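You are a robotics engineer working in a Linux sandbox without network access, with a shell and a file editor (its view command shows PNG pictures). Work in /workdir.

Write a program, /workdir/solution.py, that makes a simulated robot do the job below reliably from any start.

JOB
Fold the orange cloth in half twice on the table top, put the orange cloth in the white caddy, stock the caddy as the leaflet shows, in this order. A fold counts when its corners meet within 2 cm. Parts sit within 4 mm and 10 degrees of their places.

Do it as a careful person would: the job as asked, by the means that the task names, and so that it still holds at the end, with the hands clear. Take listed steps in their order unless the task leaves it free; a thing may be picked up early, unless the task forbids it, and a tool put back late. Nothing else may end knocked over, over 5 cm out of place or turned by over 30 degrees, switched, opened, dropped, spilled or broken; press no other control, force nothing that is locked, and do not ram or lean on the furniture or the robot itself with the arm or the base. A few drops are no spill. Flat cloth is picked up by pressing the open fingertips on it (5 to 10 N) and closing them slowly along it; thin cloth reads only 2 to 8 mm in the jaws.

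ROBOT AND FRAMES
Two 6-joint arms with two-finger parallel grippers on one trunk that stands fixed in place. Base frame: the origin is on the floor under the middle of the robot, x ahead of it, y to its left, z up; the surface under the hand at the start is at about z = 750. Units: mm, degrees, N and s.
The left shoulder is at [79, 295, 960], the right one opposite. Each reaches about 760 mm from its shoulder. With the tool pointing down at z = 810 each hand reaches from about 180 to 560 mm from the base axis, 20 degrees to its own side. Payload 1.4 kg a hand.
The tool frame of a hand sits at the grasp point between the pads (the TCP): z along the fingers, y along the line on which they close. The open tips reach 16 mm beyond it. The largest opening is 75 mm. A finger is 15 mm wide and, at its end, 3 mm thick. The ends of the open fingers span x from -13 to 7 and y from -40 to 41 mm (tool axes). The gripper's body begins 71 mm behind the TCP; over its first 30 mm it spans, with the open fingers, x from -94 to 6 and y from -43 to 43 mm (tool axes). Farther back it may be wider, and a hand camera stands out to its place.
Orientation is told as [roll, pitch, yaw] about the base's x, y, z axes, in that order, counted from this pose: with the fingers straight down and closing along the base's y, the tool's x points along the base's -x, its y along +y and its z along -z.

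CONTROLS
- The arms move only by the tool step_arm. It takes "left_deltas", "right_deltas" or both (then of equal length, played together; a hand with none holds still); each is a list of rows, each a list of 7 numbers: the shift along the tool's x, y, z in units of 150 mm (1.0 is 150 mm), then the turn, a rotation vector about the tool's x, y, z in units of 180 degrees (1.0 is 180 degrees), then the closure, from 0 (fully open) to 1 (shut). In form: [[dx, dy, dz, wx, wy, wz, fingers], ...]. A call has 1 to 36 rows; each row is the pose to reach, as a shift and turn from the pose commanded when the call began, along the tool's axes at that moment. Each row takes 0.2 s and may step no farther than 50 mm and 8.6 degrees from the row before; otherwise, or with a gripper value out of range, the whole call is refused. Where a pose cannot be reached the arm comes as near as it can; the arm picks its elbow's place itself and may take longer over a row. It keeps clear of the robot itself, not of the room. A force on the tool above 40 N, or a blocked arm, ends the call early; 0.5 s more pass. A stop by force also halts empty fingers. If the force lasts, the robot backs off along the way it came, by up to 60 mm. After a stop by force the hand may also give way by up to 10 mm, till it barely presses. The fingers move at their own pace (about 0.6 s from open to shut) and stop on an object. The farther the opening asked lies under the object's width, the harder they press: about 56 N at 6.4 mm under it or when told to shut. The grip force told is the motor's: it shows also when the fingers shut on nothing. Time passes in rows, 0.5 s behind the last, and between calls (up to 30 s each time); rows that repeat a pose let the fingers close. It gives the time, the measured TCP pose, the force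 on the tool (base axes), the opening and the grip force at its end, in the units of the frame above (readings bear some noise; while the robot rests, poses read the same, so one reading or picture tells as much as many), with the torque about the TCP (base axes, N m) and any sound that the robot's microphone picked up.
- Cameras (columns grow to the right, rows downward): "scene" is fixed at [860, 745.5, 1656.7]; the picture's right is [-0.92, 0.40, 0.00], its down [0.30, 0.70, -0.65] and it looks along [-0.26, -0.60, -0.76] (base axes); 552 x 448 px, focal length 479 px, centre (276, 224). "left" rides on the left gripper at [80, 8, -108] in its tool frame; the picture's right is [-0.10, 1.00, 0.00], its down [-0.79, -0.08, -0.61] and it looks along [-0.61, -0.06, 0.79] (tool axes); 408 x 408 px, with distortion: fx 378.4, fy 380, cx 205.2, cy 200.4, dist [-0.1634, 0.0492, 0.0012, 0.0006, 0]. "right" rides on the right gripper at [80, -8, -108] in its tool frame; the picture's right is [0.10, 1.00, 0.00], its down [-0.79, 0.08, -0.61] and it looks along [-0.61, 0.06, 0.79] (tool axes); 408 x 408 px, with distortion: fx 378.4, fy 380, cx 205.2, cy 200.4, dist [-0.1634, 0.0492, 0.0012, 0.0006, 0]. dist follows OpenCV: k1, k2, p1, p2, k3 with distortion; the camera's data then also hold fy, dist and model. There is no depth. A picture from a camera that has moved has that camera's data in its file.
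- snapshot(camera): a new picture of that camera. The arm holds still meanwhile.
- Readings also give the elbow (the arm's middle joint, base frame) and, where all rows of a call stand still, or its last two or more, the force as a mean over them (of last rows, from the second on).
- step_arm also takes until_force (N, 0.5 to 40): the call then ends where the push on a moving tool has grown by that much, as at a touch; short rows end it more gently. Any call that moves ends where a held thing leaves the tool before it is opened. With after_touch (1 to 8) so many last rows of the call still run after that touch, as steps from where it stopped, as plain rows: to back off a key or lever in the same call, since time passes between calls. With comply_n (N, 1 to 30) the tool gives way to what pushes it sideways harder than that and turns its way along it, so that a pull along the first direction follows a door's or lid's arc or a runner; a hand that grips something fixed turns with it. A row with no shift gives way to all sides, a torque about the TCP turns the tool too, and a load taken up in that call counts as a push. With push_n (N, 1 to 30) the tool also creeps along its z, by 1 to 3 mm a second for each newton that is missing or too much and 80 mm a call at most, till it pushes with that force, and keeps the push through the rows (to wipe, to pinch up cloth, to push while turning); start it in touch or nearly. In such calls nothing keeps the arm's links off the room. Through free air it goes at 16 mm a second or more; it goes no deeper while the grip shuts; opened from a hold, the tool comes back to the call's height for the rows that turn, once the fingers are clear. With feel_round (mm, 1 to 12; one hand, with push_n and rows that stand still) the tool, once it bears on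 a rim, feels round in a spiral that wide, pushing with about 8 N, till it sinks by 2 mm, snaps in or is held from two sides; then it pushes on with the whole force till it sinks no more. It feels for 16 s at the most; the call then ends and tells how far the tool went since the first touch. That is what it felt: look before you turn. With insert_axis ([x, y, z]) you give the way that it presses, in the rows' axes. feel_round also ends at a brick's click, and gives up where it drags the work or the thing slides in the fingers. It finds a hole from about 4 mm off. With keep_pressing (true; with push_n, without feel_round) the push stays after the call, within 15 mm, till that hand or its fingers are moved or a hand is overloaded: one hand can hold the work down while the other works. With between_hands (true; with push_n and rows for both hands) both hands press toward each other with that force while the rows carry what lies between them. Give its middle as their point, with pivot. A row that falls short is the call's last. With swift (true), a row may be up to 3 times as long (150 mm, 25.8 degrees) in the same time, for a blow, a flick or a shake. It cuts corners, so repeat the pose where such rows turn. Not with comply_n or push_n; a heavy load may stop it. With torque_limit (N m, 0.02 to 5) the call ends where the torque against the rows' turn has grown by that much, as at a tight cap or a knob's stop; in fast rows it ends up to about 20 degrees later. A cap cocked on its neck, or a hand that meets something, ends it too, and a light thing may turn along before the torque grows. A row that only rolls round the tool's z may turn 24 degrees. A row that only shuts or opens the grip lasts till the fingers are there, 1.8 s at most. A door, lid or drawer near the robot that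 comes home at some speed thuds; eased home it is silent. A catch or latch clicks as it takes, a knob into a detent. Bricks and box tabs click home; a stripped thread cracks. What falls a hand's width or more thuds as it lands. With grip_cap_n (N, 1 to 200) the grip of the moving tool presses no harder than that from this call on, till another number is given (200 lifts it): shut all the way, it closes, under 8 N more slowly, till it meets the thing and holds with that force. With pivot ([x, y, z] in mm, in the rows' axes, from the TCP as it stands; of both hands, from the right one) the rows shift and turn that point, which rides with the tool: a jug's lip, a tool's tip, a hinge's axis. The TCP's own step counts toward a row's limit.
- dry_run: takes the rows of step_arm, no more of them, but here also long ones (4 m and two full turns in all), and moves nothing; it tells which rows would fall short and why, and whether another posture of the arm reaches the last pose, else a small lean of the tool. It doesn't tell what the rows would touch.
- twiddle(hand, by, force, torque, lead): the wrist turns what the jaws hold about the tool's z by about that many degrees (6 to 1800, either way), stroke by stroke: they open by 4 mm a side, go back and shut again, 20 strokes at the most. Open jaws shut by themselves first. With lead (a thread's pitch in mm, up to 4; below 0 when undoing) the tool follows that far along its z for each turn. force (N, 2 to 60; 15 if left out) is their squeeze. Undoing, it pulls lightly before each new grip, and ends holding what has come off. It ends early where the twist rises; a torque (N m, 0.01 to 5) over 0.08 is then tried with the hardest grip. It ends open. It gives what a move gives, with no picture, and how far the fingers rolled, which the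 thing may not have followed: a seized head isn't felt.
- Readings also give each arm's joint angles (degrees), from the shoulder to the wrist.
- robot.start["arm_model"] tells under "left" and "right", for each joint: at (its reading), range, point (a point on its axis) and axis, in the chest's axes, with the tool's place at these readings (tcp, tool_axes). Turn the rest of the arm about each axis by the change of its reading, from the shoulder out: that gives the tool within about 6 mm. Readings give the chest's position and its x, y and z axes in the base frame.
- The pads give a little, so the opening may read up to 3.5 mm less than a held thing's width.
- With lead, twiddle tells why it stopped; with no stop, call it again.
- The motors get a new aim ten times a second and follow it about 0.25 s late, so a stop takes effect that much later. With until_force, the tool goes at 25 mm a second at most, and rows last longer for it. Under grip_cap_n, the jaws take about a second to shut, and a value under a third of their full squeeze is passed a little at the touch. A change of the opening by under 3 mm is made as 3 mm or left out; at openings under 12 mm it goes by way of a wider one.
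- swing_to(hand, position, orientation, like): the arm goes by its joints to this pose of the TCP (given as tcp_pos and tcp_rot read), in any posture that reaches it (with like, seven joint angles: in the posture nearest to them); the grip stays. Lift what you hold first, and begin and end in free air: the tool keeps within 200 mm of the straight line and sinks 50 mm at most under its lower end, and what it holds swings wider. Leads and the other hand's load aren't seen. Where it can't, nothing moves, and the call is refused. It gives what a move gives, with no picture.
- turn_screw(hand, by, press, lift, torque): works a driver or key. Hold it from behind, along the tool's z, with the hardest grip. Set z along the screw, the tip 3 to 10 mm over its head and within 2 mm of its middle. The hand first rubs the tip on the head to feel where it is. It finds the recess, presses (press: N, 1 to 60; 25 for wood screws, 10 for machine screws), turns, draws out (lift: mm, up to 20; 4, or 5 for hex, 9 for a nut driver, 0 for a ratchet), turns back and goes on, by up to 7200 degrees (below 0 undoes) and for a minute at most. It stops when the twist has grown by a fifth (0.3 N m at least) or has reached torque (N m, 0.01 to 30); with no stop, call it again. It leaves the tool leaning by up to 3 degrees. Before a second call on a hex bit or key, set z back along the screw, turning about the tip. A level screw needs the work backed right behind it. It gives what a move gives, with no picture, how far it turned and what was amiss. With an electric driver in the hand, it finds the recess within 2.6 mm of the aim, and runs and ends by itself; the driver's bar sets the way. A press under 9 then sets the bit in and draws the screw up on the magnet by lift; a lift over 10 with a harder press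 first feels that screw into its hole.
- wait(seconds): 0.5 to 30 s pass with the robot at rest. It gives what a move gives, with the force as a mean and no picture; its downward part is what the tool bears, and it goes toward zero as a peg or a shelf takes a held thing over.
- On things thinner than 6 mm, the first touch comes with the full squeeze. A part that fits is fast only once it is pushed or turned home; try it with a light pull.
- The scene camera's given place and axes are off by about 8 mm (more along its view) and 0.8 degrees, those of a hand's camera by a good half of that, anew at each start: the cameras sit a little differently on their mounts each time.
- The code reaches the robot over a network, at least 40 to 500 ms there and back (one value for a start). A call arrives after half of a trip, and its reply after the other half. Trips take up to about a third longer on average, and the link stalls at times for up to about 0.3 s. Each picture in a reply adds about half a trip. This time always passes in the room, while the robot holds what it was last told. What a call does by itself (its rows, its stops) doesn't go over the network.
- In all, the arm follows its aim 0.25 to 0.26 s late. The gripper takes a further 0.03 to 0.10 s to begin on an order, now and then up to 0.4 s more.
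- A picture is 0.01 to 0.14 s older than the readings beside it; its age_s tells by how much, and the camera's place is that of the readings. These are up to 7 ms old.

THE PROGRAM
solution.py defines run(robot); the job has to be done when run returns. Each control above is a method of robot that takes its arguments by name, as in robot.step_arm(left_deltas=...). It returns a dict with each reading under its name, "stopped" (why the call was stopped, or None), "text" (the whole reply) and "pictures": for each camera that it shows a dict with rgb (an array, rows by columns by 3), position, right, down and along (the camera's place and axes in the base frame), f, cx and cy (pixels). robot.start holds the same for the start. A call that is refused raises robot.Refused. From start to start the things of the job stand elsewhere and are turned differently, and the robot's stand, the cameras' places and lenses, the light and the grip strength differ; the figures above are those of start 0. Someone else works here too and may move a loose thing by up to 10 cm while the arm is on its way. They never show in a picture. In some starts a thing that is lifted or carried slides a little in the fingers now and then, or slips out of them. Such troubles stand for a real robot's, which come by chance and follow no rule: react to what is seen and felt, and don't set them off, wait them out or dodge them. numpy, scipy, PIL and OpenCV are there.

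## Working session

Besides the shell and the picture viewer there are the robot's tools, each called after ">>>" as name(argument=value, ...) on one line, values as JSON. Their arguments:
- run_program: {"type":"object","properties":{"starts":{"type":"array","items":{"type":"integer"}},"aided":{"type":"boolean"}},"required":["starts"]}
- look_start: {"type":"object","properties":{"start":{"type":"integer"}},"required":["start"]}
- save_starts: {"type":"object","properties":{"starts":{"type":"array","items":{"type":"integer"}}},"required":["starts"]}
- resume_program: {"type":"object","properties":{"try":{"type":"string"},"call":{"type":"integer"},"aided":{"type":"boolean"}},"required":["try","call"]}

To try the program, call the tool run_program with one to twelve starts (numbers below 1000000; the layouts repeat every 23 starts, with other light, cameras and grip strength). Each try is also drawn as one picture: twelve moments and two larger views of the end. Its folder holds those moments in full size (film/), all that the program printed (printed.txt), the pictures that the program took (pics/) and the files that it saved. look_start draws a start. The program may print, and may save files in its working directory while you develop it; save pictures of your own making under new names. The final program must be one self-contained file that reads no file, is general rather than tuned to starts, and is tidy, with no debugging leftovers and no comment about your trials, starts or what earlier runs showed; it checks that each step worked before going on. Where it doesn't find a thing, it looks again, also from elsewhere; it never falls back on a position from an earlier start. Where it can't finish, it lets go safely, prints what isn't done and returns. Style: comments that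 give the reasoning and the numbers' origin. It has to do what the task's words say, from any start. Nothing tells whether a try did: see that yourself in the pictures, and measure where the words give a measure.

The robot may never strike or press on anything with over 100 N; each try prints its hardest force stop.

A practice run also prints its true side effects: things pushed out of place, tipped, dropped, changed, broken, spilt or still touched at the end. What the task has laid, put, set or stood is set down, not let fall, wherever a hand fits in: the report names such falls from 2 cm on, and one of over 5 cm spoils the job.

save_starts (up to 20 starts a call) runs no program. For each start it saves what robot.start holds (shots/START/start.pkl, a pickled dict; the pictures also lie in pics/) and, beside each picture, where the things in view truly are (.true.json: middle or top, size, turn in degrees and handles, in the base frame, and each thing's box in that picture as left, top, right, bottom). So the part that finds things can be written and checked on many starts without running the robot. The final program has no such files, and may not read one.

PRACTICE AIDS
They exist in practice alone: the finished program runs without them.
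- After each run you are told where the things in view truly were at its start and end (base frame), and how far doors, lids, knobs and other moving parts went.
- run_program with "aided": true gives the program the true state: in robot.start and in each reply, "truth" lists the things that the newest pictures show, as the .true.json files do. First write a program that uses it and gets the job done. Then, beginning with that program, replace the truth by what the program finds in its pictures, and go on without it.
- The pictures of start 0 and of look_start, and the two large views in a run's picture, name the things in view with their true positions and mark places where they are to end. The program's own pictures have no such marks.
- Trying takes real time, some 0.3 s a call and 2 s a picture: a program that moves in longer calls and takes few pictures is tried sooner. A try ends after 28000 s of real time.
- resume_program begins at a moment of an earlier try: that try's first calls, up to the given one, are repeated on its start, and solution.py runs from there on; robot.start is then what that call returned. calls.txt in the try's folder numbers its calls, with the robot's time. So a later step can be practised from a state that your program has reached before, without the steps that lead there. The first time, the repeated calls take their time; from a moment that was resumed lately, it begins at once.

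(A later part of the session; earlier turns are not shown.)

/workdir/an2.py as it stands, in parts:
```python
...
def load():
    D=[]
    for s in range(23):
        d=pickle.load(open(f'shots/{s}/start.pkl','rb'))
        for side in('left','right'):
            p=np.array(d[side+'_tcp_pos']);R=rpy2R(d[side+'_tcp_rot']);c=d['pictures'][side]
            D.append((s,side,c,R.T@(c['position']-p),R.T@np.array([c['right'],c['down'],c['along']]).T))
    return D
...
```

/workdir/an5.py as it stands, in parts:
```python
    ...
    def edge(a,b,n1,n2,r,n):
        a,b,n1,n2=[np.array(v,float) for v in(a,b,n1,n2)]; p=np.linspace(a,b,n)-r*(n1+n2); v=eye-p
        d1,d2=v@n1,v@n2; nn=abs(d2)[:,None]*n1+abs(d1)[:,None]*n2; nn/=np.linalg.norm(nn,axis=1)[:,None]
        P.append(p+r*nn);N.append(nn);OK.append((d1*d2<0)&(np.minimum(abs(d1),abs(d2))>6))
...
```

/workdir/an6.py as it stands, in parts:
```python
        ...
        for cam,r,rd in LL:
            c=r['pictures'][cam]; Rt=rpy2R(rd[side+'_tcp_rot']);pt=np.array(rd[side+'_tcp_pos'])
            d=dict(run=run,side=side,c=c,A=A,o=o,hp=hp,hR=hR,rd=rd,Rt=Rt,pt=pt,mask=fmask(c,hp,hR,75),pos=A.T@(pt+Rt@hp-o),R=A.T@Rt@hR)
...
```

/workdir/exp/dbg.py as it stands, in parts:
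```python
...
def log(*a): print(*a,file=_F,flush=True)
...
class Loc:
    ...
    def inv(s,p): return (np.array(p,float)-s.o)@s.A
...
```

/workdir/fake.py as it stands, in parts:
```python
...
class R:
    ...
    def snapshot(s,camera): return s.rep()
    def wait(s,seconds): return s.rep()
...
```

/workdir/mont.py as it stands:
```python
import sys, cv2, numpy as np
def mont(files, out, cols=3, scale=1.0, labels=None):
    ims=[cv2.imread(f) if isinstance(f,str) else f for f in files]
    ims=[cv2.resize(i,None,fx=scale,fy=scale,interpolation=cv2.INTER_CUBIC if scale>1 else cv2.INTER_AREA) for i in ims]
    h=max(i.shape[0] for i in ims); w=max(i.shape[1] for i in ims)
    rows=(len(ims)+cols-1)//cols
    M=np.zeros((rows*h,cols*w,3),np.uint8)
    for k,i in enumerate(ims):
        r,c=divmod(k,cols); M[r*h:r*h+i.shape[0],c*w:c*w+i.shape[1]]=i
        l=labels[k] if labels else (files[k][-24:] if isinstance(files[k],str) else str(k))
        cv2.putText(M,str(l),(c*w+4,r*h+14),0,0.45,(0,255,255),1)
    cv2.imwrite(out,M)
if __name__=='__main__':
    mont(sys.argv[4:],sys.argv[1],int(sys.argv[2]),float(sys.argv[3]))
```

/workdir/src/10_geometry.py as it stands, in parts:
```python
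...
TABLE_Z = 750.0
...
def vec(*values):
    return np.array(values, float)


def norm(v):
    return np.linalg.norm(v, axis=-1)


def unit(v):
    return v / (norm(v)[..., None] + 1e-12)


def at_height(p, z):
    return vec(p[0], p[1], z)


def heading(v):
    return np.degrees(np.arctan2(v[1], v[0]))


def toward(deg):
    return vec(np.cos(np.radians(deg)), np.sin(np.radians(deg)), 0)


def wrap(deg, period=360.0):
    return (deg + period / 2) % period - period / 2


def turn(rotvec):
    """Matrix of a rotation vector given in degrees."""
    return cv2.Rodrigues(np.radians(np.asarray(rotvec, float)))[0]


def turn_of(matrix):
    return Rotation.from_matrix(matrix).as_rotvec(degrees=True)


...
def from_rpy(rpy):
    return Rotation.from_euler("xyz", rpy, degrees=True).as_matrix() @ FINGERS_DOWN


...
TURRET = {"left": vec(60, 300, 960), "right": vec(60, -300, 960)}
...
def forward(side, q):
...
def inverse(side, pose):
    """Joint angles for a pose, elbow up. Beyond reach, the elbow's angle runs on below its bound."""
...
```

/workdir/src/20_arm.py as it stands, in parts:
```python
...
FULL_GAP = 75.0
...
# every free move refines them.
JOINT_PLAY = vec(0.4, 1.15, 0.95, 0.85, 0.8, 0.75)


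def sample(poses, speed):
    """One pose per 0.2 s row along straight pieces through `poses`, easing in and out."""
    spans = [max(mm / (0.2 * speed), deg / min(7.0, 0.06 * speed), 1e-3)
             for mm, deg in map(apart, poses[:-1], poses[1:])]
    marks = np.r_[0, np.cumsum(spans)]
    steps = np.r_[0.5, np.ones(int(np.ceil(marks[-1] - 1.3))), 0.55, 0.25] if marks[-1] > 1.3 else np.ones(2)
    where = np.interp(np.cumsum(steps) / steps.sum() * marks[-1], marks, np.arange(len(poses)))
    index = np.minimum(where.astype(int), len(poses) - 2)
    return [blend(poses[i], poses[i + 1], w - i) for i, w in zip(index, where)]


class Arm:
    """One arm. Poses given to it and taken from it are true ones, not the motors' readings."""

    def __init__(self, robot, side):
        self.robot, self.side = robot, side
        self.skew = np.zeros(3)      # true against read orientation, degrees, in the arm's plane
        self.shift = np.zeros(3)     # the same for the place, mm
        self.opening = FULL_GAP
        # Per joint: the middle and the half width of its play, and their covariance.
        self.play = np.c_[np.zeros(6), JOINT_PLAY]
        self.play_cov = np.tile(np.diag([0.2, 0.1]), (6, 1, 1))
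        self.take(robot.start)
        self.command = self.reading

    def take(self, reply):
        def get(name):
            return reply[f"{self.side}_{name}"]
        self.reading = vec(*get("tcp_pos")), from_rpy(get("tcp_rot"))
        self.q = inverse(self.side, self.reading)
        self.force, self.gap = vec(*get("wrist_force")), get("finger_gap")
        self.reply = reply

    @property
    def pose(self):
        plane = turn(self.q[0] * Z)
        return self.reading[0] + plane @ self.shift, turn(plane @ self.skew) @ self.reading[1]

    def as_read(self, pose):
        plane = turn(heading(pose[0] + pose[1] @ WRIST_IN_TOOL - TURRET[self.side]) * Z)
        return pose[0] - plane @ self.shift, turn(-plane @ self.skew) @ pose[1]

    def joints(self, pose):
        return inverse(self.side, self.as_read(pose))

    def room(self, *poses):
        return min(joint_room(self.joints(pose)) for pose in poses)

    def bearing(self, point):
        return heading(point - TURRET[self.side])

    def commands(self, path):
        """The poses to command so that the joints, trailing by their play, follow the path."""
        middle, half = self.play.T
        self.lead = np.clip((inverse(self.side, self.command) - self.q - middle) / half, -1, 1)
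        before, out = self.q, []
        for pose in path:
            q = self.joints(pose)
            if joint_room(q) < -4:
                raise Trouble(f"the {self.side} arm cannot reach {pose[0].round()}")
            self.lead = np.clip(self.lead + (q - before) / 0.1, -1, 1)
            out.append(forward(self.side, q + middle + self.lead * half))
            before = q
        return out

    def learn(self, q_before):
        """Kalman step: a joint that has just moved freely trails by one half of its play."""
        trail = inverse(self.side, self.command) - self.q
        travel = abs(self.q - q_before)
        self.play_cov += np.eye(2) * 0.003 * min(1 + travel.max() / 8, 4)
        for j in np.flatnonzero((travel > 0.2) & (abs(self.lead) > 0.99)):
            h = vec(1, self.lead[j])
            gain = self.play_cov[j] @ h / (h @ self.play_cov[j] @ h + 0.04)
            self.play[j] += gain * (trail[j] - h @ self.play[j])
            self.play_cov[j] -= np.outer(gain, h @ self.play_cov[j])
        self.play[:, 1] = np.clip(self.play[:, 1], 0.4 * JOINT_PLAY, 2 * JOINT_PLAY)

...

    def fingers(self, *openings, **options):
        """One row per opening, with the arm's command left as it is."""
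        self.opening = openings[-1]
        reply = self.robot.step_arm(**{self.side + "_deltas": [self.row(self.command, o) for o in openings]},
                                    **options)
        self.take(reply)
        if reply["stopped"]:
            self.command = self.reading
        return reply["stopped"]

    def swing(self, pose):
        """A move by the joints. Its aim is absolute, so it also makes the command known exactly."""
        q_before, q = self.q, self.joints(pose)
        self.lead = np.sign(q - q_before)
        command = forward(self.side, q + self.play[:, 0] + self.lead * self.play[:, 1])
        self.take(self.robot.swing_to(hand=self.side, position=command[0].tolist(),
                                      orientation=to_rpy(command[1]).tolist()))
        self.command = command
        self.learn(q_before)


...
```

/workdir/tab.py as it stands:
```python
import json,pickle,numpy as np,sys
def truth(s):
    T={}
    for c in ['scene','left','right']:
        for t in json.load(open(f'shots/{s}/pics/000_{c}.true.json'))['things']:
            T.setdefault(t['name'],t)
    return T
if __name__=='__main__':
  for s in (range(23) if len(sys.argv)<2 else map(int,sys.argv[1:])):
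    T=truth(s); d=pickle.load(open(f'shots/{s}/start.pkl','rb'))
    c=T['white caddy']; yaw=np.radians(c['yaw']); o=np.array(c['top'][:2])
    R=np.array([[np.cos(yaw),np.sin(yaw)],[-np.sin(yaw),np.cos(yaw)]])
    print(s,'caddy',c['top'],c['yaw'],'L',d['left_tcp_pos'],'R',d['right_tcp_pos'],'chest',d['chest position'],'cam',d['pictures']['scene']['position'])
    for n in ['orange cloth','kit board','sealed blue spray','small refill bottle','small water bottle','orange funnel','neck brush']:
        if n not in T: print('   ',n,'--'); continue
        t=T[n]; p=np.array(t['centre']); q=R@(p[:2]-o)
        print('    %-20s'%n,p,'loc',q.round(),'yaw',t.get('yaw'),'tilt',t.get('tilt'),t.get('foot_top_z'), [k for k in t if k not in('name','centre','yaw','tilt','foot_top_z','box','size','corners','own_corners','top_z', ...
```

```bash
cd /workdir
python3 - <<'EOF'
s=open('src/20_arm.py').read()
a=s.index('class Arm:'); b=s.index('    def room(self')
s=s[:a]+'''class Arm:
    """One arm. Poses given to it and taken from it are true ones, not the motors' readings."""

    def __init__(self, robot, side):
        self.robot, self.side = robot, side
        self.flaws = np.zeros(len(FLAW_SIZES))
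        self.opening = FULL_GAP
        # Per joint: the middle and the half width of its play, their covariance, and the side of
        # the play (-1 to 1) that the command is on.
        self.play = np.c_[np.zeros(6), JOINT_PLAY]
        self.play_cov = np.tile(np.diag([0.05, 0.03]), (6, 1, 1))
        self.lead = np.zeros(6)
        self.take(robot.start)
        self.command = self.reading

    def take(self, reply):
        def get(name):
            return reply[f"{self.side}_{name}"]
        self.reading = vec(*get("tcp_pos")), from_rpy(get("tcp_rot"))
        self.q = inverse(self.side, self.reading)
        self.force, self.gap = vec(*get("wrist_force")), get("finger_gap")
        self.reply = reply

    @property
    def pose(self):
        return flawed(self.side, self.q - BACKLASH * self.lead, self.flaws)

    def joints(self, pose):
        """The motor angles that truly give this pose."""
        joint, tool_shift, tool_turn, base_shift, base_turn = np.split(self.flaws, FLAW_GROUPS)
        back = turn(-base_turn)
        axes = back @ pose[1] @ turn(-tool_turn)
        place = TURRET[self.side] + back @ (pose[0] - TURRET[self.side] - base_shift) - axes @ tool_shift
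        return inverse(self.side, (place, axes)) - joint

'''+s[b:]
s=s.replace('''

def sample(poses''','''# The gears' slack: a link stays this far behind its motor (measured with the hand cameras).
BACKLASH = vec(0.2, 0.07, 0.05, 0.05, 0.1, 0.1)
# Why the tool is not where it is read, each with its usual size: zero errors of the six joints
# (degrees), shift (mm) and turn of the tool, shift and turn of the arm's foot.
FLAW_SIZES = np.r_[0.6, [1.2] * 5, [2.5] * 3, 0.5, 0.5, 1.2, [2.0] * 3, [0.3] * 3]
FLAW_GROUPS = [6, 9, 12, 15]


def flawed(side, q, flaws):
    joint, tool_shift, tool_turn, base_shift, base_turn = np.split(flaws, FLAW_GROUPS)
    place, axes = forward(side, q + joint)
    foot = turn(base_turn)
    return TURRET[side] + base_shift + foot @ (place + axes @ tool_shift - TURRET[side]), foot @ axes @ turn(tool_turn)


def sample(poses''',1)
s=s.replace("            out.append(forward(self.side, q + middle + self.lead * half))","            out.append(forward(self.side, q + middle + self.lead * (half + BACKLASH)))")
s=s.replace("            before = q\n","            before = q\n").replace("before, out = self.q, []","before, out = self.q - BACKLASH * self.lead, []")
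s=s.replace("            gain = self.play_cov[j] @ h / (h @ self.play_cov[j] @ h + 0.04)","""            # Stick and slip scatter it by 0.2 degrees; after a fast move the joint is still creeping.
            noise = 0.04 + (travel[j] / 25) ** 2
            gain = self.play_cov[j] @ h / (h @ self.play_cov[j] @ h + noise)""")
s=s.replace("JOINT_PLAY = vec(0.4, 1.15, 0.95, 0.85, 0.8, 0.75)","JOINT_PLAY = vec(0.42, 1.1, 0.95, 0.9, 0.85, 0.85)")
open('src/20_arm.py','w').write(s)
EOF
cat > src/30_view.py <<'EOF'

# ------------------------------------------------------------------ pictures

def pick(image, spots):
    """The image's values at fractional pixel places (..., 2); zero outside it."""
    flat = spots.reshape(-1, 2).astype(np.float32)
    grid = np.vstack([flat, np.zeros((-len(flat) % 1000, 2), np.float32)]).reshape(-1, 1000, 2)
    values = cv2.remap(image, grid, None, cv2.INTER_LINEAR, borderMode=cv2.BORDER_CONSTANT)
    return values.reshape(-1, *image.shape[2:])[:len(flat)].reshape(*spots.shape[:-1], *image.shape[2:])


def slopes(image, blur):
    smooth = cv2.GaussianBlur(image, (0, 0), blur)
    return cv2.Sobel(smooth, -1, 1, 0) / 8, cv2.Sobel(smooth, -1, 0, 1) / 8


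def nudged(pose, change):
    """A pose shifted by change[:3] and turned by change[3:], both in the axes it is told in."""
    return pose[0] + change[:3], turn(change[3:]) @ pose[1]


def compose(a, b):
    return a[0] + a[1] @ b[0], a[1] @ b[1]


def relative(a, b):
    """Pose b as seen from pose a."""
    return a[1].T @ (b[0] - a[0]), a[1].T @ b[1]


def jacobian(function, x, step=1e-3):
    here = function(x)
    return here, np.stack([(function(x + step * e) - here) / step for e in np.eye(len(x))], -1)


class View:
    """A picture, its lens and the pose of its camera (axes: right, down, along)."""

    def __init__(self, picture):
        self.rgb = np.asarray(picture["rgb"])
        # The root makes edges in dark and in bright parts count alike.
        self.tone = np.sqrt(self.rgb.astype(np.float32) + 4)
        self.size = vec(*self.rgb.shape[1::-1])
        self.focal = vec(picture["f"], picture.get("fy", picture["f"]))
        self.centre = vec(picture["cx"], picture["cy"])
        self.dist = vec(*picture.get("dist", np.zeros(5)))
        self.pose = vec(*picture["position"]), np.array([picture[k] for k in ("right", "down", "along")], float).T
        self.clear = np.ones(self.rgb.shape[:2], np.float32)    # 0 where the hand is in the way

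    def project(self, points, pose=None):
        place, axes = pose or self.pose
        p = (points - place) @ axes
        x, y = np.moveaxis(p[..., :2] / np.maximum(p[..., 2:], 1e-3), -1, 0)
        x, y = np.clip(x, -1.2, 1.2), np.clip(y, -1.2, 1.2)      # the lens model holds only near the picture
        k1, k2, p1, p2 = self.dist[:4]
        r2 = x * x + y * y
        gain = 1 + k1 * r2 + k2 * r2 * r2
        return np.stack([x * gain + 2 * p1 * x * y + p2 * (r2 + 2 * x * x),
                         y * gain + p1 * (r2 + 2 * y * y) + 2 * p2 * x * y], -1) * self.focal + self.centre

    def rays(self, spots):
        ideal = (np.asarray(spots, float).reshape(-1, 1, 2) - self.centre) / self.focal
        flat = cv2.undistortPoints(ideal, np.eye(3), self.dist)[:, 0]
        return unit(np.c_[flat, np.ones(len(flat))] @ self.pose[1].T)

    def on_level(self, spots, z):
        rays = self.rays(spots)
        return self.pose[0] + rays * ((z - self.pose[0][2]) / np.minimum(rays[:, 2], -0.02))[:, None]

    def shows(self, spots):
        return pick(self.clear, spots) > 0.99

    def across(self, points, tangents, pose=None):
        """Where edge points lie in the picture, and the unit steps across their edges there."""
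        spots = self.project(points, pose)
        along = unit(self.project(points + 0.1 * tangents, pose) - spots)
        return spots, np.c_[along[:, 1], -along[:, 0]]

    def edges(self, image, spots, steps, reach, strength):
        """The strongest edge within `reach` pixels of each spot, and a weight from 0 to 1 for it.
        `strength` rates the image's slope along the step; 1 stands for a clear edge."""
        offsets = np.arange(-reach - 0.5, reach + 0.51, 0.25)
        profile = pick(image, spots[:, None] + steps[:, None] * offsets[:, None])
        rating = strength(profile[:, 4:] - profile[:, :-4])
        best = rating.argmax(1)
        found = spots + steps * offsets[best + 2][:, None]
        inside = (best > 0) & (best < rating.shape[1] - 1) & self.shows(found - 2 * steps) & self.shows(found + 2 * steps)
        return found, np.clip(rating.max(1), 0, 1) * inside


def robust_fit(misses, x, scale, prior=None, rounds=4):
    """Gauss-Newton with Cauchy weights. Returns x, the last misses and the information matrix."""
    for _ in range(rounds):
        miss, slope = jacobian(misses, x)
        weight = 1 / (1 + (miss / scale) ** 2)
        information = slope.T @ (slope * weight[:, None]) + 1e-6 * np.eye(len(x))
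        pull = slope.T @ (weight * miss)
        if prior is not None:
            middle, spread = prior
            information, pull = information + np.diag(spread ** -2.0), pull + (x - middle) * spread ** -2.0
        x = x - np.linalg.solve(information, pull)
    return x, misses(x), information


# One finger's outline as the hand camera sees it, in tool axes; y counts outward from its pad.
FINGER_OUTLINE = vec((13, 17, -50), (9.5, 6, -14), (7, 2.7, 16), (7, 0, 16), (-4, 0, 16), (-18, 0, 0),
                     (-29.5, 0, -18), (-40.3, 0, -35))


def finger_outlines(gap):
    return [(FINGER_OUTLINE + gap / 2 * Y) * vec(1, side, 1) for side in (-1, 1)]


def stated_mount(robot, side):
    """The camera's pose in the tool frame as the robot states it."""
    tool_pose = vec(*robot.start[side + "_tcp_pos"]), from_rpy(robot.start[side + "_tcp_rot"])
    place, axes = relative(tool_pose, View(robot.start["pictures"][side]).pose)
    return place, Rotation.from_matrix(axes).as_matrix()


def true_mount(views, mount):
    """The camera's pose in the tool frame, from the outline of the open fingers in its pictures."""
    points, tangents = [], []
    for outline in finger_outlines(FULL_GAP):
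        for a, b, n, first in zip(outline[:-1], outline[1:], (8, 10, 1, 4, 5, 5, 5), (0.4, 0, 0, 0, 0, 0, 0)):
            points.append(a + (first + (1 - first) * (np.arange(n) + 0.5) / n)[:, None] * (b - a))
            tangents.append(np.tile(unit(b - a), (n, 1)))
    points, tangents = np.vstack(points), np.vstack(tangents)
    lens, (place, axes) = views[0], mount
    steps = lens.across(points, tangents, mount)[1]
    # The mount may be off by 12 mm sideways and twice that along the view: try a grid first.
    grid = np.stack(np.meshgrid(np.arange(-12, 13.0), np.arange(-12, 13.0), np.arange(-24, 25.0, 2)), -1).reshape(-1, 3)
    tried = lens.project(points - (grid @ axes.T)[:, None], mount)
    score = 0
    for view in views[:3]:
        du, dv = slopes(view.tone, 2.0)
        score += np.minimum(norm(pick(du, tried) * steps[:, :1] + pick(dv, tried) * steps[:, 1:]), 0.5).sum(1)
    x = np.r_[axes @ grid[score.argmax()], 0, 0, 0]
    images = [cv2.GaussianBlur(view.tone, (0, 0), 0.9) for view in views]
    for reach in (4, 2.5, 2):
        spots, steps = lens.across(points, tangents, nudged(mount, x))
        found, weight = map(np.array, zip(*[lens.edges(image, spots, steps, reach, lambda d: norm(d) / 0.6)
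                                            for image in images]))
        x = robust_fit(lambda x: (((lens.project(points, nudged(mount, x)) - found) * steps).sum(-1) * weight).ravel(),
                       x, 0.7, (np.zeros(6), np.r_[[20] * 3, [0.3 / np.sqrt(len(views))] * 3]))[0]
    return nudged(mount, x)


def hide_hand(view, mount, gap):
    """Marks the fingers and the gripper's body as not clear."""
    hidden = np.zeros(view.clear.shape, np.uint8)
    for outline, side in zip(finger_outlines(gap), (-1, 1)):
        ring = np.vstack([(13, side * (gap / 2 + 24), -66), outline, (-58, side * gap / 2, -62), (13, side * gap / 2, -66)])
        ring = np.vstack([np.linspace(a, b, 5) for a, b in zip(ring[:-1], ring[1:])])
        cv2.fillPoly(hidden, [view.project(ring, mount).round().astype(np.int32)], 1)
    hidden[int(view.project(vec(8, 0, -60), mount)[1]) - 10:] = 1
    view.clear = 1 - cv2.dilate(hidden, np.ones((7, 7))).astype(np.float32)

EOF
cat > src/40_caddy.py <<'EOF'

# ------------------------------------------------------------------ the caddy

# Measured in its pictures. Origin: on the table under the tray's middle; y points to the holes.
CADDY_HALF, TRAY_BACK, BLOCK_FRONT, BLOCK_BACK = 125.0, -97.0, 98.0, 154.0
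TRAY_FLOOR, TRAY_RIM, BLOCK_TOP = 4.0, 22.0, 36.0
HOLE_X, HOLE_Y, CHAMFER = (-95.7, -46.7, 4.2, 60.1, 104.0), 126.2, 2.6
HOLE_RADII = (15.8, 18.4, 18.4, 6.2, 6.7)


def flat_pose(spot):
    """The pose of something that stands on the table at spot = (x, y, yaw)."""
    return at_height(spot, TABLE_Z), turn(spot[2] * Z)


def caddy_edges(eye):
    """Points on the caddy's outline and in its holes as seen from `eye`, with their tangents. The
    white side is always on the same hand of the tangent."""
    points, outward = [], []

    def ridge(a, b, face1, face2, rounding, n):
        p = np.linspace(a, b, n) - rounding * (face1 + face2)
        d1, d2 = (eye - p) @ face1, (eye - p) @ face2
        normal = unit(abs(d2)[:, None] * face1 + abs(d1)[:, None] * face2)
        outline = (d1 * d2 < 0) & (np.minimum(abs(d1), abs(d2)) > 6)    # just one face is seen
        points.append((p + rounding * normal)[outline])
        outward.append(normal[outline])

    for z_tray, z_block, face, rounding in ((0, 0, -Z, 3.5), (TRAY_RIM, BLOCK_TOP, Z, 1.8)):
        for s in (-1, 1):
            x = s * CADDY_HALF
            ridge((x, TRAY_BACK + 14, z_tray), (x, BLOCK_FRONT - 30, z_tray), s * X, face, rounding, 14)
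            ridge((x, BLOCK_FRONT + 6, z_block), (x, BLOCK_BACK - 4, z_block), s * X, face, 0, 5)
        ridge((14 - CADDY_HALF, TRAY_BACK, z_tray), (CADDY_HALF - 14, TRAY_BACK, z_tray), -Y, face, rounding, 20)
        ridge((4 - CADDY_HALF, BLOCK_BACK, z_block), (CADDY_HALF - 4, BLOCK_BACK, z_block), Y, face, 0, 20)
    for s in (-1, 1):
        ridge((s * CADDY_HALF, BLOCK_BACK, 4), (s * CADDY_HALF, BLOCK_BACK, BLOCK_TOP - 4), s * X, Y, 0, 3)
    for x, radius in zip(HOLE_X, HOLE_RADII):
        middle = vec(x, HOLE_Y, BLOCK_TOP)
        out = np.array([toward(a) for a in np.arange(0, 360, 18 if radius > 10 else 36)])
        rims = [(radius, -CHAMFER), (radius + CHAMFER, 0)]
        for (r, z), (other_r, other_z) in (rims, rims[::-1]):    # each rim counts where it is seen inside the other
            p = middle + r * out + z * Z
            sight = eye - p
            seen = norm((p + sight * ((other_z - z) / sight[:, 2:]) - middle)[:, :2]) < other_r
            normal = unit(np.cross(np.cross(Z, out), sight))
            points.append(p[seen])
            outward.append((-np.sign((normal * out).sum(1))[:, None] * normal)[seen])
    points = np.vstack(points)
    return points, unit(np.cross(np.vstack(outward), points - eye))


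def spot_caddy(view):
    """A rough (x, y, yaw) of the caddy from a white square with holes in the picture, and its score."""
    cell = 6.0
    xs, ys = np.arange(0, 1200, cell), np.arange(-900, 1000, cell)
    spots = view.project(np.stack([*np.meshgrid(xs, ys), np.full((len(ys), len(xs)), TABLE_Z + TRAY_RIM)], -1))
    seen = view.shows(spots)
    white = pick(cv2.GaussianBlur(view.tone.min(2), (0, 0), 1.0), spots)
    dark, bright = np.percentile(view.tone.min(2)[view.clear > 0], (30, 97))
    plan = (np.clip(3 * (white - dark) / (bright - dark) - 1.3, -1, 1) * seen).astype(np.float32)
    half = 40
    grid = np.stack(np.meshgrid(*[np.arange(-half, half + 1) * cell] * 2), -1)
    best = (0.0, None)
    for yaw in np.arange(0, 360, 6.0):
        x, y = np.moveaxis(grid @ turn(yaw * Z)[:2, :2], -1, 0)
        beyond = np.maximum(abs(x) - CADDY_HALF, np.maximum(TRAY_BACK - y, y - BLOCK_BACK))
        hole = np.min([np.hypot(x - hx, y - HOLE_Y) - r for hx, r in zip(HOLE_X, HOLE_RADII)], 0) < 0
        parts = [(beyond < -3) & ~hole, (beyond > 9) & (beyond < 33), hole]
        mask = sum(weight * part / part.sum() for weight, part in zip((0.45, -0.45, -0.1), parts))
        _, score, _, (i, j) = cv2.minMaxLoc(cv2.filter2D(plan, -1, mask.astype(np.float32), borderType=cv2.BORDER_CONSTANT))
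        if score > best[0]:
            best = score, vec(xs[i], ys[j], yaw)
    return best


def sight_caddy(view, eye, search):
    """The camera's pose in the caddy's frame from the caddy's edges, starting from the guess `eye`
    that may be off by `search` pixels. Returns it with its information matrix, or None."""
    white = view.tone.min(2)
    if search > 6:
        du, dv = [slope * view.clear for slope in slopes(white, 2.5)]
        shifts = np.stack(np.meshgrid(*[np.arange(-search, search + 1, 3.0)] * 2), -1).reshape(-1, 2)
        points, tangents = caddy_edges(eye[0])
        best = (-np.inf, eye)
        for roll in np.linspace(-1, 1, 7) * search / 10:
            for nearer in np.linspace(-1, 1, 3) * search / 4:
                guess = compose(eye, (nearer * Z, turn(roll * Z)))
                spots, steps = view.across(points, tangents, guess)
                near = norm(spots - view.centre) < 300
                tried = spots[near] + shifts[:, None]
                score = np.clip(pick(du, tried) * steps[near, 0] + pick(dv, tried) * steps[near, 1], -0.1, 0.5).sum(1)
                if score.max() > best[0]:
                    u, v = np.degrees(shifts[score.argmax()] / view.focal)
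                    best = score.max(), (guess[0], guess[1] @ turn(vec(v, -u, 0)))
        eye = best[1]
    image = cv2.GaussianBlur(white, (0, 0), 0.9)
    for reach in (8, 5, 3, 2):
        points, tangents = caddy_edges(eye[0])
        spots, steps = view.across(points, tangents, eye)
        found, weight = view.edges(image, spots, steps, reach, lambda d: d / 0.6)
        x, miss, information = robust_fit(lambda x: ((view.project(points, nudged(eye, x)) - found) * steps).sum(1) * weight,
                                          np.zeros(6), reach / 5, (np.zeros(6), np.r_[[10] * 3, [3] * 3]))
        eye = nudged(eye, x)
    good = (weight > 0.4) & (abs(miss) < 0.7)
    if good.sum() < max(35, 0.45 * view.shows(spots).sum()):
        return None
    return eye, information / 0.5 ** 2    # an edge is found to half a pixel

EOF
cat > t_caddy.py <<'EOF'
import pickle,time
G={}; exec(''.join(open(f'src/{n}').read() for n in('10_geometry.py','20_arm.py','30_view.py','40_caddy.py')))
from tab import truth
np.set_printoptions(suppress=True,precision=1,linewidth=200)
for s in range(23):
    d=pickle.load(open(f'shots/{s}/start.pkl','rb')); c=truth(s)['white caddy']; t=time.time()
    sc,sp=spot_caddy(View(d['pictures']['scene'])); print(s,round(sc,2),np.r_[sp[:2]-c['top'][:2],wrap(sp[2]-c['yaw'])],round(time.time()-t,2),end=' | ')
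print()
D=pickle.load(open('tmp/D2.pkl','rb'))
class Rb: start=pickle.load(open('shots/17/start.pkl','rb'))
for k in range(0,96,16):
    DD=D[k:k+16]; V=[View(d['c']) for d in DD]; t=time.time(); m=true_mount(V[:4],stated_mount(Rb,DD[0]['side'])); t1=time.time()
    out=[]
    for v,d in zip(V,DD):
        hide_hand(v,m,75); cad=(d['o'],d['A']); r=sight_caddy(v,relative(cad,compose((d['pt'],d['Rt']),m)),45)
        out.append(np.nan if r is None else norm(r[0][0]-d['pos']))
    print(m[0]-DD[0]['hp'],turn_of(m[1]@DD[0]['hR'].T),round(t1-t,2),round((time.time()-t1)/16,2),np.array(out))
EOF
python3 t_caddy.py
```

```text
0 0.89 [-9.  1. -3.] 0.23 | 1 0.85 [ 21. -12.  -3.] 0.22 | 2 0.87 [ 9. 13. -3.] 0.24 | 3 0.57 [-15. -61.  93.] 0.24 | 4 0.81 [ 14. -13.  -3.] 0.24 | 5 0.65 [ 9. -4. -3.] 0.24 | 6 0.76 [-3.  6.  0.] 0.24 | 7 0.79 [  -9.  -82. -177.] 0.24 | 8 0.85 [  3. -12.  -3.] 0.24 | 9 0.87 [-9.  6. -3.] 0.24 | 10 0.89 [-15. -11.  -3.] 0.24 | 11 0.43 [ 15. -60. -99.] 0.23 | 12 0.73 [ 15. -11.   3.] 0.22 | Traceback (most recent call last):
  File "/workdir/t_caddy.py", line 6, in <module>
    d=pickle.load(open(f'shots/{s}/start.pkl','rb')); c=truth(s)['white caddy']; t=time.time()
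                                                        ~~~~~~~~^^^^^^^^^^^^^^^
KeyError: 'white caddy'
```

```bash
cd /workdir && sed -i "s/c=truth(s)\['white caddy'\]; t=time.time()/c=truth(s if s!=13 else 21)['white caddy']; t=time.time()/; s/^for s in range(23):/for s in range(12,23):/" t_caddy.py && python3 t_caddy.py; python3 - <<'EOF'
from mont import *
mont([f'shots/{s}/pics/000_scene.png' for s in (3,7,11,13)],'tmp/a.png',4,.8)
EOF
```

```text
12 0.73 [ 15. -11.   3.] 0.27 | 13 0.48 [ 395. -292.  -72.] 0.25 | 14 0.53 [ 219. -809.  -75.] 0.27 | 15 0.89 [  3. -12.  -3.] 0.27 | 16 0.87 [  8. -14.  -3.] 0.27 | 17 0.82 [-9. -6.  0.] 0.28 | 18 0.81 [ -4. -25.  -3.] 0.26 | 19 0.84 [ 3. -7. -3.] 0.25 | 20 0.89 [5. 2. 0.] 0.26 | 21 0.78 [-13.  32.   0.] 0.28 | 22 0.83 [  9. -12.  -3.] 0.24 | 
[-0.4  0.3 -0.5] [0.1 0.3 0. ] 0.42 0.1 [1.5 2.8 1.3 1.4 1.8 0.7 1.  1.7 1.8 0.7 2.3 0.3 0.7 1.2 1.2 2.4]
[-0.2 -0.2 -0.1] [-0.1  0.1 -0. ] 0.35 0.1 [0.9 2.4 3.2 0.6 0.7 0.4 1.4 0.7 0.8 1.4 0.6 1.4 0.5 2.1 0.2 0.5]
[ 0.1  0.1 -0. ] [-0. -0.  0.] 0.28 0.11 [1.1 0.4 0.6 1.1 2.5 0.6 0.8 0.9 1.8 0.3 0.4 0.5 0.7 1.5 0.2 0.9]
[-0.1 -0.4 -0.1] [-0.   0.  -0.2] 0.37 0.1 [1.8 1.2 1.4 1.2 0.7 0.9 0.4 1.  1.7 0.7 1.3 0.8 1.9 0.5 0.9 1.2]
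[-0.2  0.3 -0.1] [0.1 0.1 0.1] 0.25 0.1 [0.8 1.7 0.8 1.1 0.8 0.3 0.9 0.5 0.3 0.6 1.  0.6 0.7 0.5 1.4 0.2]
[-0.1 -0.1 -0.1] [-0.1  0.  -0. ] 0.31 0.09 [0.8 1.7 1.  0.5 1.4 0.6 2.1 1.2 0.7 0.5 0.4 0.4 0.5 2.3 0.5 0.7]
```

View /workdir/tmp/a.png

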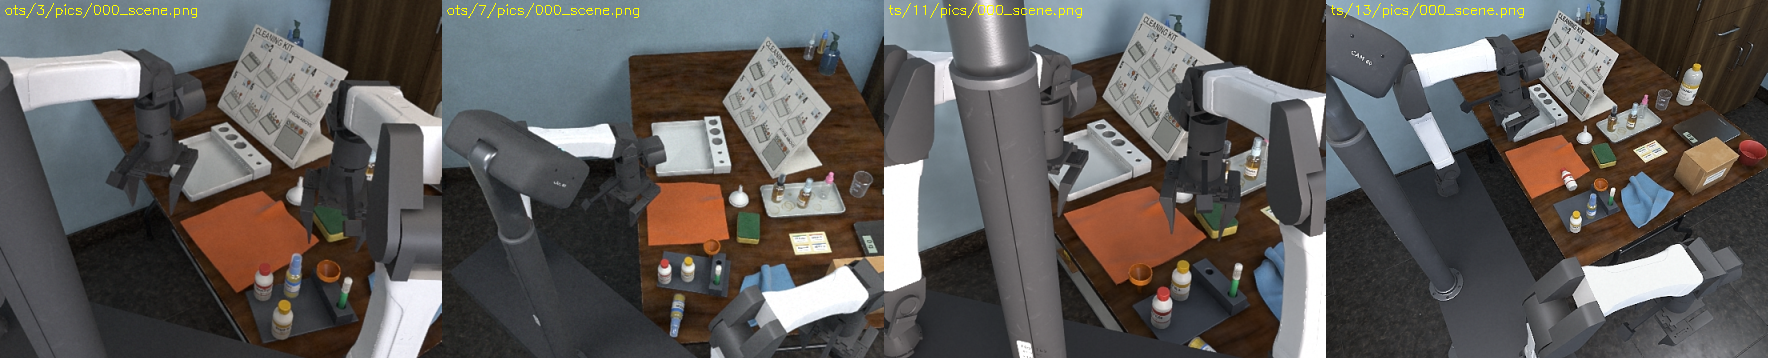

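```bash
cd /workdir && cat > src/50_survey.py <<'EOF'

# ------------------------------------------------------------------ knowing where the hands are

class Survey:
    """A Kalman filter over the flaws of both arms and the caddy's (x, y, yaw). The caddy stands level
    on the table and its shape is known, so each picture of it tells where that camera truly is."""

    def __init__(self, robot):
        self.robot = robot
        self.arms = {side: Arm(robot, side) for side in TURRET}
        self.mounts = {side: stated_mount(robot, side) for side in TURRET}
        n = len(FLAW_SIZES)
        self.slices = {"left": slice(0, n), "right": slice(n, 2 * n)}
        self.x = np.zeros(2 * n + 3)
        self.cov = np.diag(np.r_[FLAW_SIZES, FLAW_SIZES, 1, 1, 1] ** 2)

    @property
    def caddy(self):
        return flat_pose(self.x[-3:])

    def guess_caddy(self, spot):
        self.x[-3:] = spot
        self.cov[-3:], self.cov[:, -3:] = 0, 0
        self.cov[-3:, -3:] = np.diag(vec(40, 40, 10) ** 2)

    def camera(self, view, x):
        return compose(flawed(view.side, view.q, x[self.slices[view.side]]), self.mounts[view.side])

    def update(self, view):
        """Brings a view's pose up to what is now known."""
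        view.pose = self.camera(view, self.x)
        hide_hand(view, self.mounts[view.side], view.gap)
        return view

    def picture(self, arm):
        arm.rest()
        view = View(self.robot.snapshot(camera=arm.side)["pictures"][arm.side])
        view.side, view.q, view.gap = arm.side, arm.q - BACKLASH * arm.lead, arm.gap
        return self.update(view)

    def add(self, view, search):
        """Learns from the caddy in a view. Returns whether it was seen there."""
        def expected(x):
            return relative(flat_pose(x[-3:]), self.camera(view, x))

        sighting = sight_caddy(self.update(view), expected(self.x), search)
        if sighting is None:
            return False
        eye, information = sighting

        def misses(x):
            place, axes = expected(x)
            return np.r_[place - eye[0], turn_of(axes @ eye[1].T)]

        # What the model of the flaws leaves unexplained: about 0.7 mm and 0.1 degrees.
        noise = np.linalg.inv(information) + np.diag(np.repeat([0.7, 0.1], 3) ** 2)
        x = self.x
        for _ in range(3):
            miss, slope = jacobian(misses, x)
            surprise = miss + slope @ (self.x - x)
            spread = np.linalg.inv(slope @ self.cov @ slope.T + noise)
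            gain = self.cov @ slope.T @ spread
            x = self.x - gain @ surprise
        self.surprise = surprise @ spread @ surprise
        if self.surprise > 80:
            return False
        self.x, self.cov = x, self.cov - gain @ slope @ self.cov
        for side, arm in self.arms.items():
            arm.flaws = x[self.slices[side]]
        self.update(view)
        return True

EOF
python3 - <<'EOF'
s=open('src/20_arm.py').read()
s=s.replace('''    def fingers(self''','''    def rest(self):
        """Lets the wrist finish creeping, so that a picture and the readings belong together."""
        self.take(self.robot.wait(seconds=0.5))

    def fingers(self''')
open('src/20_arm.py','w').write(s)
EOF
cat > t_survey.py <<'EOF'
import pickle,time
exec(''.join(open(f'src/{n}').read() for n in('10_geometry.py','20_arm.py','30_view.py','40_caddy.py','50_survey.py')))
np.set_printoptions(suppress=True,precision=1,linewidth=200)
D=pickle.load(open('tmp/D2.pkl','rb'))
for k,s in zip((0,32,64),(17,18,2)):
    class Rb: start=pickle.load(open(f'shots/{s}/start.pkl','rb'))
    S=Survey(Rb); d=D[k]; S.guess_caddy(vec(d['o'][0]+10,d['o'][1]-8,heading(d['A'][:,0])+2))
    for j,side in enumerate(('left','right')):
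        DD=D[k+16*j:k+16*j+16]; V=[View(d['c']) for d in DD]; S.mounts[side]=true_mount(V[:4],S.mounts[side]); out=[]
        for i,(v,d) in enumerate(zip(V,DD)):
            v.side,v.q,v.gap=side,inverse(side,(d['pt'],d['Rt']))-BACKLASH*d['rd']['lead'],75
            p=relative(S.caddy,S.camera(v,S.x)); ok=S.add(v,48 if i<2 else 12)
            out.append((round(S.surprise) if ok else -1,round(norm((p[0]+p[1]@vec(0,-30,130))-(d['pos']+d['R']@vec(0,-30,130))),1),round(norm(turn_of(p[1]@d['R'].T)),1)))
        print(s,side,' '.join('%d/%.1f/%.1f'%o for o in out))
    print(S.x[-3:]-np.r_[d['o'][:2],heading(d['A'][:,0])])
EOF
python3 t_survey.py
```

```text
17 left 2/14.0/2.8 3/4.4/0.5 2/1.0/0.1 4/3.3/0.6 5/1.8/0.3 1/0.5/0.2 1/0.2/0.1 1/0.9/0.1 1/2.1/0.3 2/1.6/0.1 1/2.5/0.3 1/0.8/0.1 1/0.8/0.1 2/0.8/0.2 1/0.3/0.3 2/1.1/0.2
17 right 3/5.8/2.0 4/7.0/0.2 10/2.1/0.5 4/1.2/0.4 8/1.6/0.3 3/0.9/0.3 2/1.6/0.3 2/0.4/0.1 3/2.0/0.1 2/1.4/0.1 3/1.5/0.1 12/2.1/0.4 4/0.6/0.3 3/3.1/0.4 4/1.5/0.3 3/0.9/0.3
[-3.6  2.2  0.3]
18 left 2/18.5/2.7 3/4.4/0.6 6/3.7/0.4 3/2.1/0.4 2/0.7/0.3 6/1.6/0.2 2/0.7/0.1 2/1.5/0.1 1/1.6/0.3 1/0.1/0.1 2/1.2/0.2 2/1.8/0.2 3/1.2/0.3 3/0.9/0.2 3/0.8/0.2 2/1.3/0.1
18 right 8/11.7/2.9 4/3.7/0.5 7/3.2/0.2 3/2.1/0.4 3/1.4/0.2 8/3.7/0.4 2/1.3/0.1 3/0.8/0.2 2/0.9/0.1 3/0.9/0.2 1/1.2/0.2 8/2.9/0.4 10/0.4/0.3 1/0.6/0.2 7/2.1/0.3 6/2.0/0.2
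[-1.6 13.7  1.2]
2 left 0/20.7/1.4 2/2.2/0.9 3/2.7/0.2 3/0.8/0.3 3/0.9/0.2 4/1.6/0.3 3/0.4/0.2 1/1.1/0.1 1/1.0/0.0 5/0.8/0.2 1/0.7/0.2 4/2.1/0.1 3/0.8/0.2 3/1.3/0.2 1/1.3/0.1 11/1.0/0.4
2 right 2/12.8/2.5 7/3.0/0.6 4/3.1/0.3 5/2.0/0.3 4/2.3/0.1 6/1.6/0.3 8/2.8/0.5 1/0.7/0.1 4/1.5/0.3 3/0.6/0.2 3/2.1/0.2 8/1.6/0.4 1/1.2/0.1 8/2.7/0.4 2/1.6/0.2 3/2.1/0.2
[-3.4 -2.3 -0.3]
```

```bash
cd /workdir && cat > lay.py <<'EOF'
from tab import *
import pickle
N=['sealed blue spray','small refill bottle','small water bottle','orange funnel','neck brush','kit board']
def layout(s):
    T=truth(s); c=T.get('white caddy') or truth(21)['white caddy']
    if 'top' not in c: raise Exception(s)
    yaw=np.radians(c['yaw']); o=np.array(c['top'][:2]); R=np.array([[np.cos(yaw),np.sin(yaw)],[-np.sin(yaw),np.cos(yaw)]])
    return T,(lambda p:R@(np.array(p[:2])-o)),c['yaw']
if __name__=='__main__':
  for s in range(23):
    T,L,yaw=layout(s); out=[]
    for n,k in zip(N,'SYRFBK'):
        if n not in T: out.append(k+' --'); continue
        t=T[n]; p=L(t['centre']); out.append('%s(%d,%d,%d%s)'%(k,*p,t['centre'][2]-750,' L%d'%((t['yaw']-yaw+180)%360-180) if t['tilt']>45 or k=='K' else ''))
    C=np.array([L(c) for c in T['orange cloth']['own_corners']]).round().astype(int)
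    print(s,' '.join(out),C[1:3].tolist())
EOF
python3 lay.py
```

```text
0 S(453,-123,64) Y(483,-41,50) R(529,-82,50) F(498,27,37) B(564,16,62) K(516,-41,19 L-9) [[427, -151], [418, 94]]
1 S(560,-73,64) Y(480,-44,50) R(447,-136,44) F(480,48,37) B(547,48,62) K(509,-16,19 L0) [[404, -156], [399, 91]]
2 S(539,-24,64) Y(554,-91,50) R(498,-91,50) F(454,-129,31) B(547,45,62) K(504,-16,19 L-5) [[396, -165], [385, 80]]
3 S(483,-38,64) Y(545,-108,50) R(456,-91,50) F(506,30,37) B(570,13,62) K(516,-38,19 L-15) [[427, -136], [395, 108]]
4 S(581,-7,64) Y(391,-44,21 L-158) R(516,-42,50) F(493,49,37) B(559,50,62) K(522,-14,19 L1) [[412, -129], [400, 116]]
5 S(568,-25,64) Y(408,-54,18 L84) R(529,-143,44) F(451,56,31) B(576,44,62) K(533,-16,19 L-4) [[392, -140], [376, 105]]
6 S(384,-92,20 L68) Y(478,-35,50) R(540,-118,50) F(522,29,37) B(586,15,62) K(535,-39,19 L-12) [[411, -152], [385, 92]]
7 S(637,-80,16 L-104) Y(519,-38,50) R(520,-103,50) F(458,37,37) B(560,37,62) K(508,-16,19 L-14) [[402, -141], [395, 104]]
8 S(580,-36,64) Y(516,-28,50) R(537,-98,50) F(449,74,31) B(574,33,62) K(544,-35,19 L6) [[412, -130], [399, 116]]
9 S(657,-77,15 L93) Y(575,-12,50) R(475,-94,50) F(453,76,31) B(557,34,62) K(519,-30,19 L0) [[391, -146], [390, 99]]
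10 S(647,14,15 L100) Y(392,-51,21 L106) R(551,-113,50) F(475,36,37) B(540,48,62) K(514,-23,19 L10) [[403, -136], [375, 108]]
11 S(659,-78,15 L99) Y(499,-36,50) R(531,-106,50) F(449,-100,31) B(568,33,62) K(531,-31,19 L1) [[412, -130], [399, 116]]
12 S(461,65,64) Y(574,-85,50) R(469,-26,50) F(451,-139,31) B(559,31,62) K(521,-32,19 L0) [[391, -139], [376, 106]]
13 S(567,-20,64) Y(584,-91,50) R(403,-11,21 L-98) F(508,54,37) B(574,48,62) K(531,-12,19 L-4) [[406, -159], [400, 87]]
14 S(382,-150,16 L106) Y(473,-67,50) R(651,-21,18 L92) F(449,65,31) B(557,34,62) K(519,-30,19 L0) [[397, -134], [376, 110]]
15 S(644,16,16 L91) Y(391,-123,21 L96) R(642,-67,18 L-86) F(479,41,37) B(545,47,62) K(513,-21,19 L5) [[389, -154], [386, 92]]
16 S(574,-2,64) Y(388,-19,21 L85) R(474,-115,50) F(492,42,37) B(557,39,62) K(516,-24,19 L-3) [[395, -136], [381, 110]]
17 S(477,-111,64) Y(447,-46,50) R(562,-96,50) F(456,17,37) B(521,31,62) K(497,-39,19 L12) [[417, -137], [400, 108]]
18 S(557,-30,64) Y(461,-112,50) R(524,-103,50) F(454,81,31) B(573,13,62) K(526,-45,19 L-8) [[402, -147], [374, 97]]
19 S(540,2,64) Y(553,-72,50) R(481,-111,50) F(457,-33,37) B(546,54,62) K(511,-12,19 L3) [[408, -156], [403, 91]]
20 S(590,-37,64) Y(406,-56,21 L-78) R(497,-118,50) F(497,31,37) B(562,41,62) K(535,-28,19 L9) [[410, -157], [401, 89]]
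21 S(574,-54,64) Y(644,-114,18 L84) R(491,-129,50) F(480,-54,37) B(559,16,62) K(520,-48,19 L-1) [[388, -161], [402, 84]]
22 S(591,-20,58) Y(456,-111,50) R(456,-16,50) F(489,46,37) B(555,41,62) K(511,-19,19 L-4) [[393, -144], [374, 101]]
```

```bash
cd /workdir && cat > an9.py <<'EOF'
exec(open('src/10_geometry.py').read()); import pickle,re
np.set_printoptions(suppress=True,precision=2,linewidth=200)
def jac(side,q):
    p,R=forward(side,q); p=p+R@vec(5,0,16); J=[]
    for j in range(6):
        p1,R1=forward(side,q+np.eye(6)[j]*.01); J.append((p1+R1@vec(5,0,16)-p)/1000/np.radians(.01))
    return np.array(J).T
for run in ['009_start3','009_start2','009_start1','009_start9','008_start2','008_start3','008_start21','008_start19']:
    L=[l for l in pickle.load(open(f'runs/{run}/log.pkl','rb')) if l[0]!='scene']; T=open(f'runs/{run}/log.txt').read().split('\n')
    for i,l in enumerate(T):
        if l.startswith('press'):
            g=T[i-1]; side={'l':'left','r':'right'}[g[3]]; v=[np.array(x.split(),float) for x in re.findall(r'\[([^\]]*)\]',g)[:4]]; t=float(re.search(r' t ([\d.]+)',g)[1])
            k=[k for k,l in enumerate(L) if l[2]['time_s']==t]
            if not k or v[1][2]>60: continue
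            r=L[k[0]][2]; R=from_rpy(r[side+'_tcp_rot']); qt=inverse(side,(v[0],turn(-v[2])@R)); r2=L[k[0]+1][2]
            q1=inverse(side,(vec(*r[side+'_tcp_pos']),R)); q2=inverse(side,(vec(*r2[side+'_tcp_pos']),from_rpy(r2[side+'_tcp_rot'])))
            print(run[4:],side[0],'dq',(qt-q1)[1:4],(qt-q2)[1:4],'lever',-jac(side,q1)[2,1:4],'out',(unit(jac(side,q1)[:,0])@np.cross(Z,jac(side,q1).T).T)[1:4],'F',r[side+'_wrist_force'][2],r2[side+'_wrist_force'][2])
EOF
python3 an9.py
```

```text
start3 l dq [1.65 0.87 1.1 ] [1.26 1.1  2.51] lever [0.57 0.34 0.12] out [-0.2  -0.35 -0.23] F 6.6 6.6
start3 r dq [ 2.27  0.21 -2.57] [ 2.26  0.26 -1.09] lever [ 0.39  0.19 -0.03] out [-0.21 -0.38 -0.25] F 12.9 12.0
start3 l dq [ 2.5   1.22 -3.82] [ 2.88  0.95 -2.43] lever [0.48 0.25 0.02] out [-0.2  -0.35 -0.26] F 11.0 5.5
start2 l dq [ 1.8   1.04 -1.56] [1.64 1.   0.65] lever [0.5  0.28 0.05] out [-0.21 -0.35 -0.26] F 12.7 8.3
start2 r dq [ 1.99  1.47 -3.61] [ 1.88  1.55 -2.07] lever [0.49 0.26 0.02] out [-0.2  -0.33 -0.26] F 9.2 9.9
start2 l dq [ 2.64  0.71 -2.49] [ 2.73  0.47 -1.96] lever [ 0.4   0.19 -0.04] out [-0.21 -0.36 -0.26] F 10.5 11.6
start1 l dq [ 1.35 -0.03  0.68] [ 1.12 -0.04  1.65] lever [0.53 0.31 0.09] out [-0.21 -0.36 -0.25] F 5.8 5.5
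start1 r dq [ 1.8   0.66 -2.4 ] [1.93 0.25 1.28] lever [ 0.44  0.22 -0.01] out [-0.21 -0.36 -0.25] F 9.1 9.2
start1 l dq [ 3.    0.75 -3.4 ] [ 2.99  0.79 -2.21] lever [ 0.39  0.18 -0.05] out [-0.2  -0.36 -0.26] F 13.9 15.9
start9 l dq [ 1.82 -0.26  0.9 ] [ 1.48 -0.41  2.92] lever [0.55 0.32 0.1 ] out [-0.21 -0.34 -0.22] F 6.2 5.8
start9 l dq [ 3.25 -1.76 -1.45] [ 2.92 -1.53  0.85] lever [0.46 0.25 0.02] out [-0.21 -0.36 -0.26] F 9.5 9.0
start2 l dq [ 2.52  0.62 -3.04] [ 2.49  0.66 -2.51] lever [ 0.36  0.17 -0.04] out [-0.21 -0.39 -0.26] F 11.0 14.8
start3 r dq [ 1.72  1.41 -1.9 ] [ 1.55  1.5  -0.49] lever [0.53 0.29 0.04] out [-0.21 -0.32 -0.26] F 8.1 6.7
start21 l dq [ 2.64  0.41 -3.14] [ 2.48  0.45 -1.76] lever [0.39 0.22 0.02] out [-0.21 -0.4  -0.25] F 12.9 13.9
start19 r dq [ 2.34  0.87 -4.12] [ 2.26  0.99 -4.06] lever [ 0.36  0.16 -0.05] out [-0.21 -0.39 -0.26] F 11.4 14.2
start19 r dq [ 2.06  0.77 -2.76] [ 1.98  0.9  -2.82] lever [ 0.41  0.19 -0.04] out [-0.21 -0.35 -0.26] F 10.4 11.7
```

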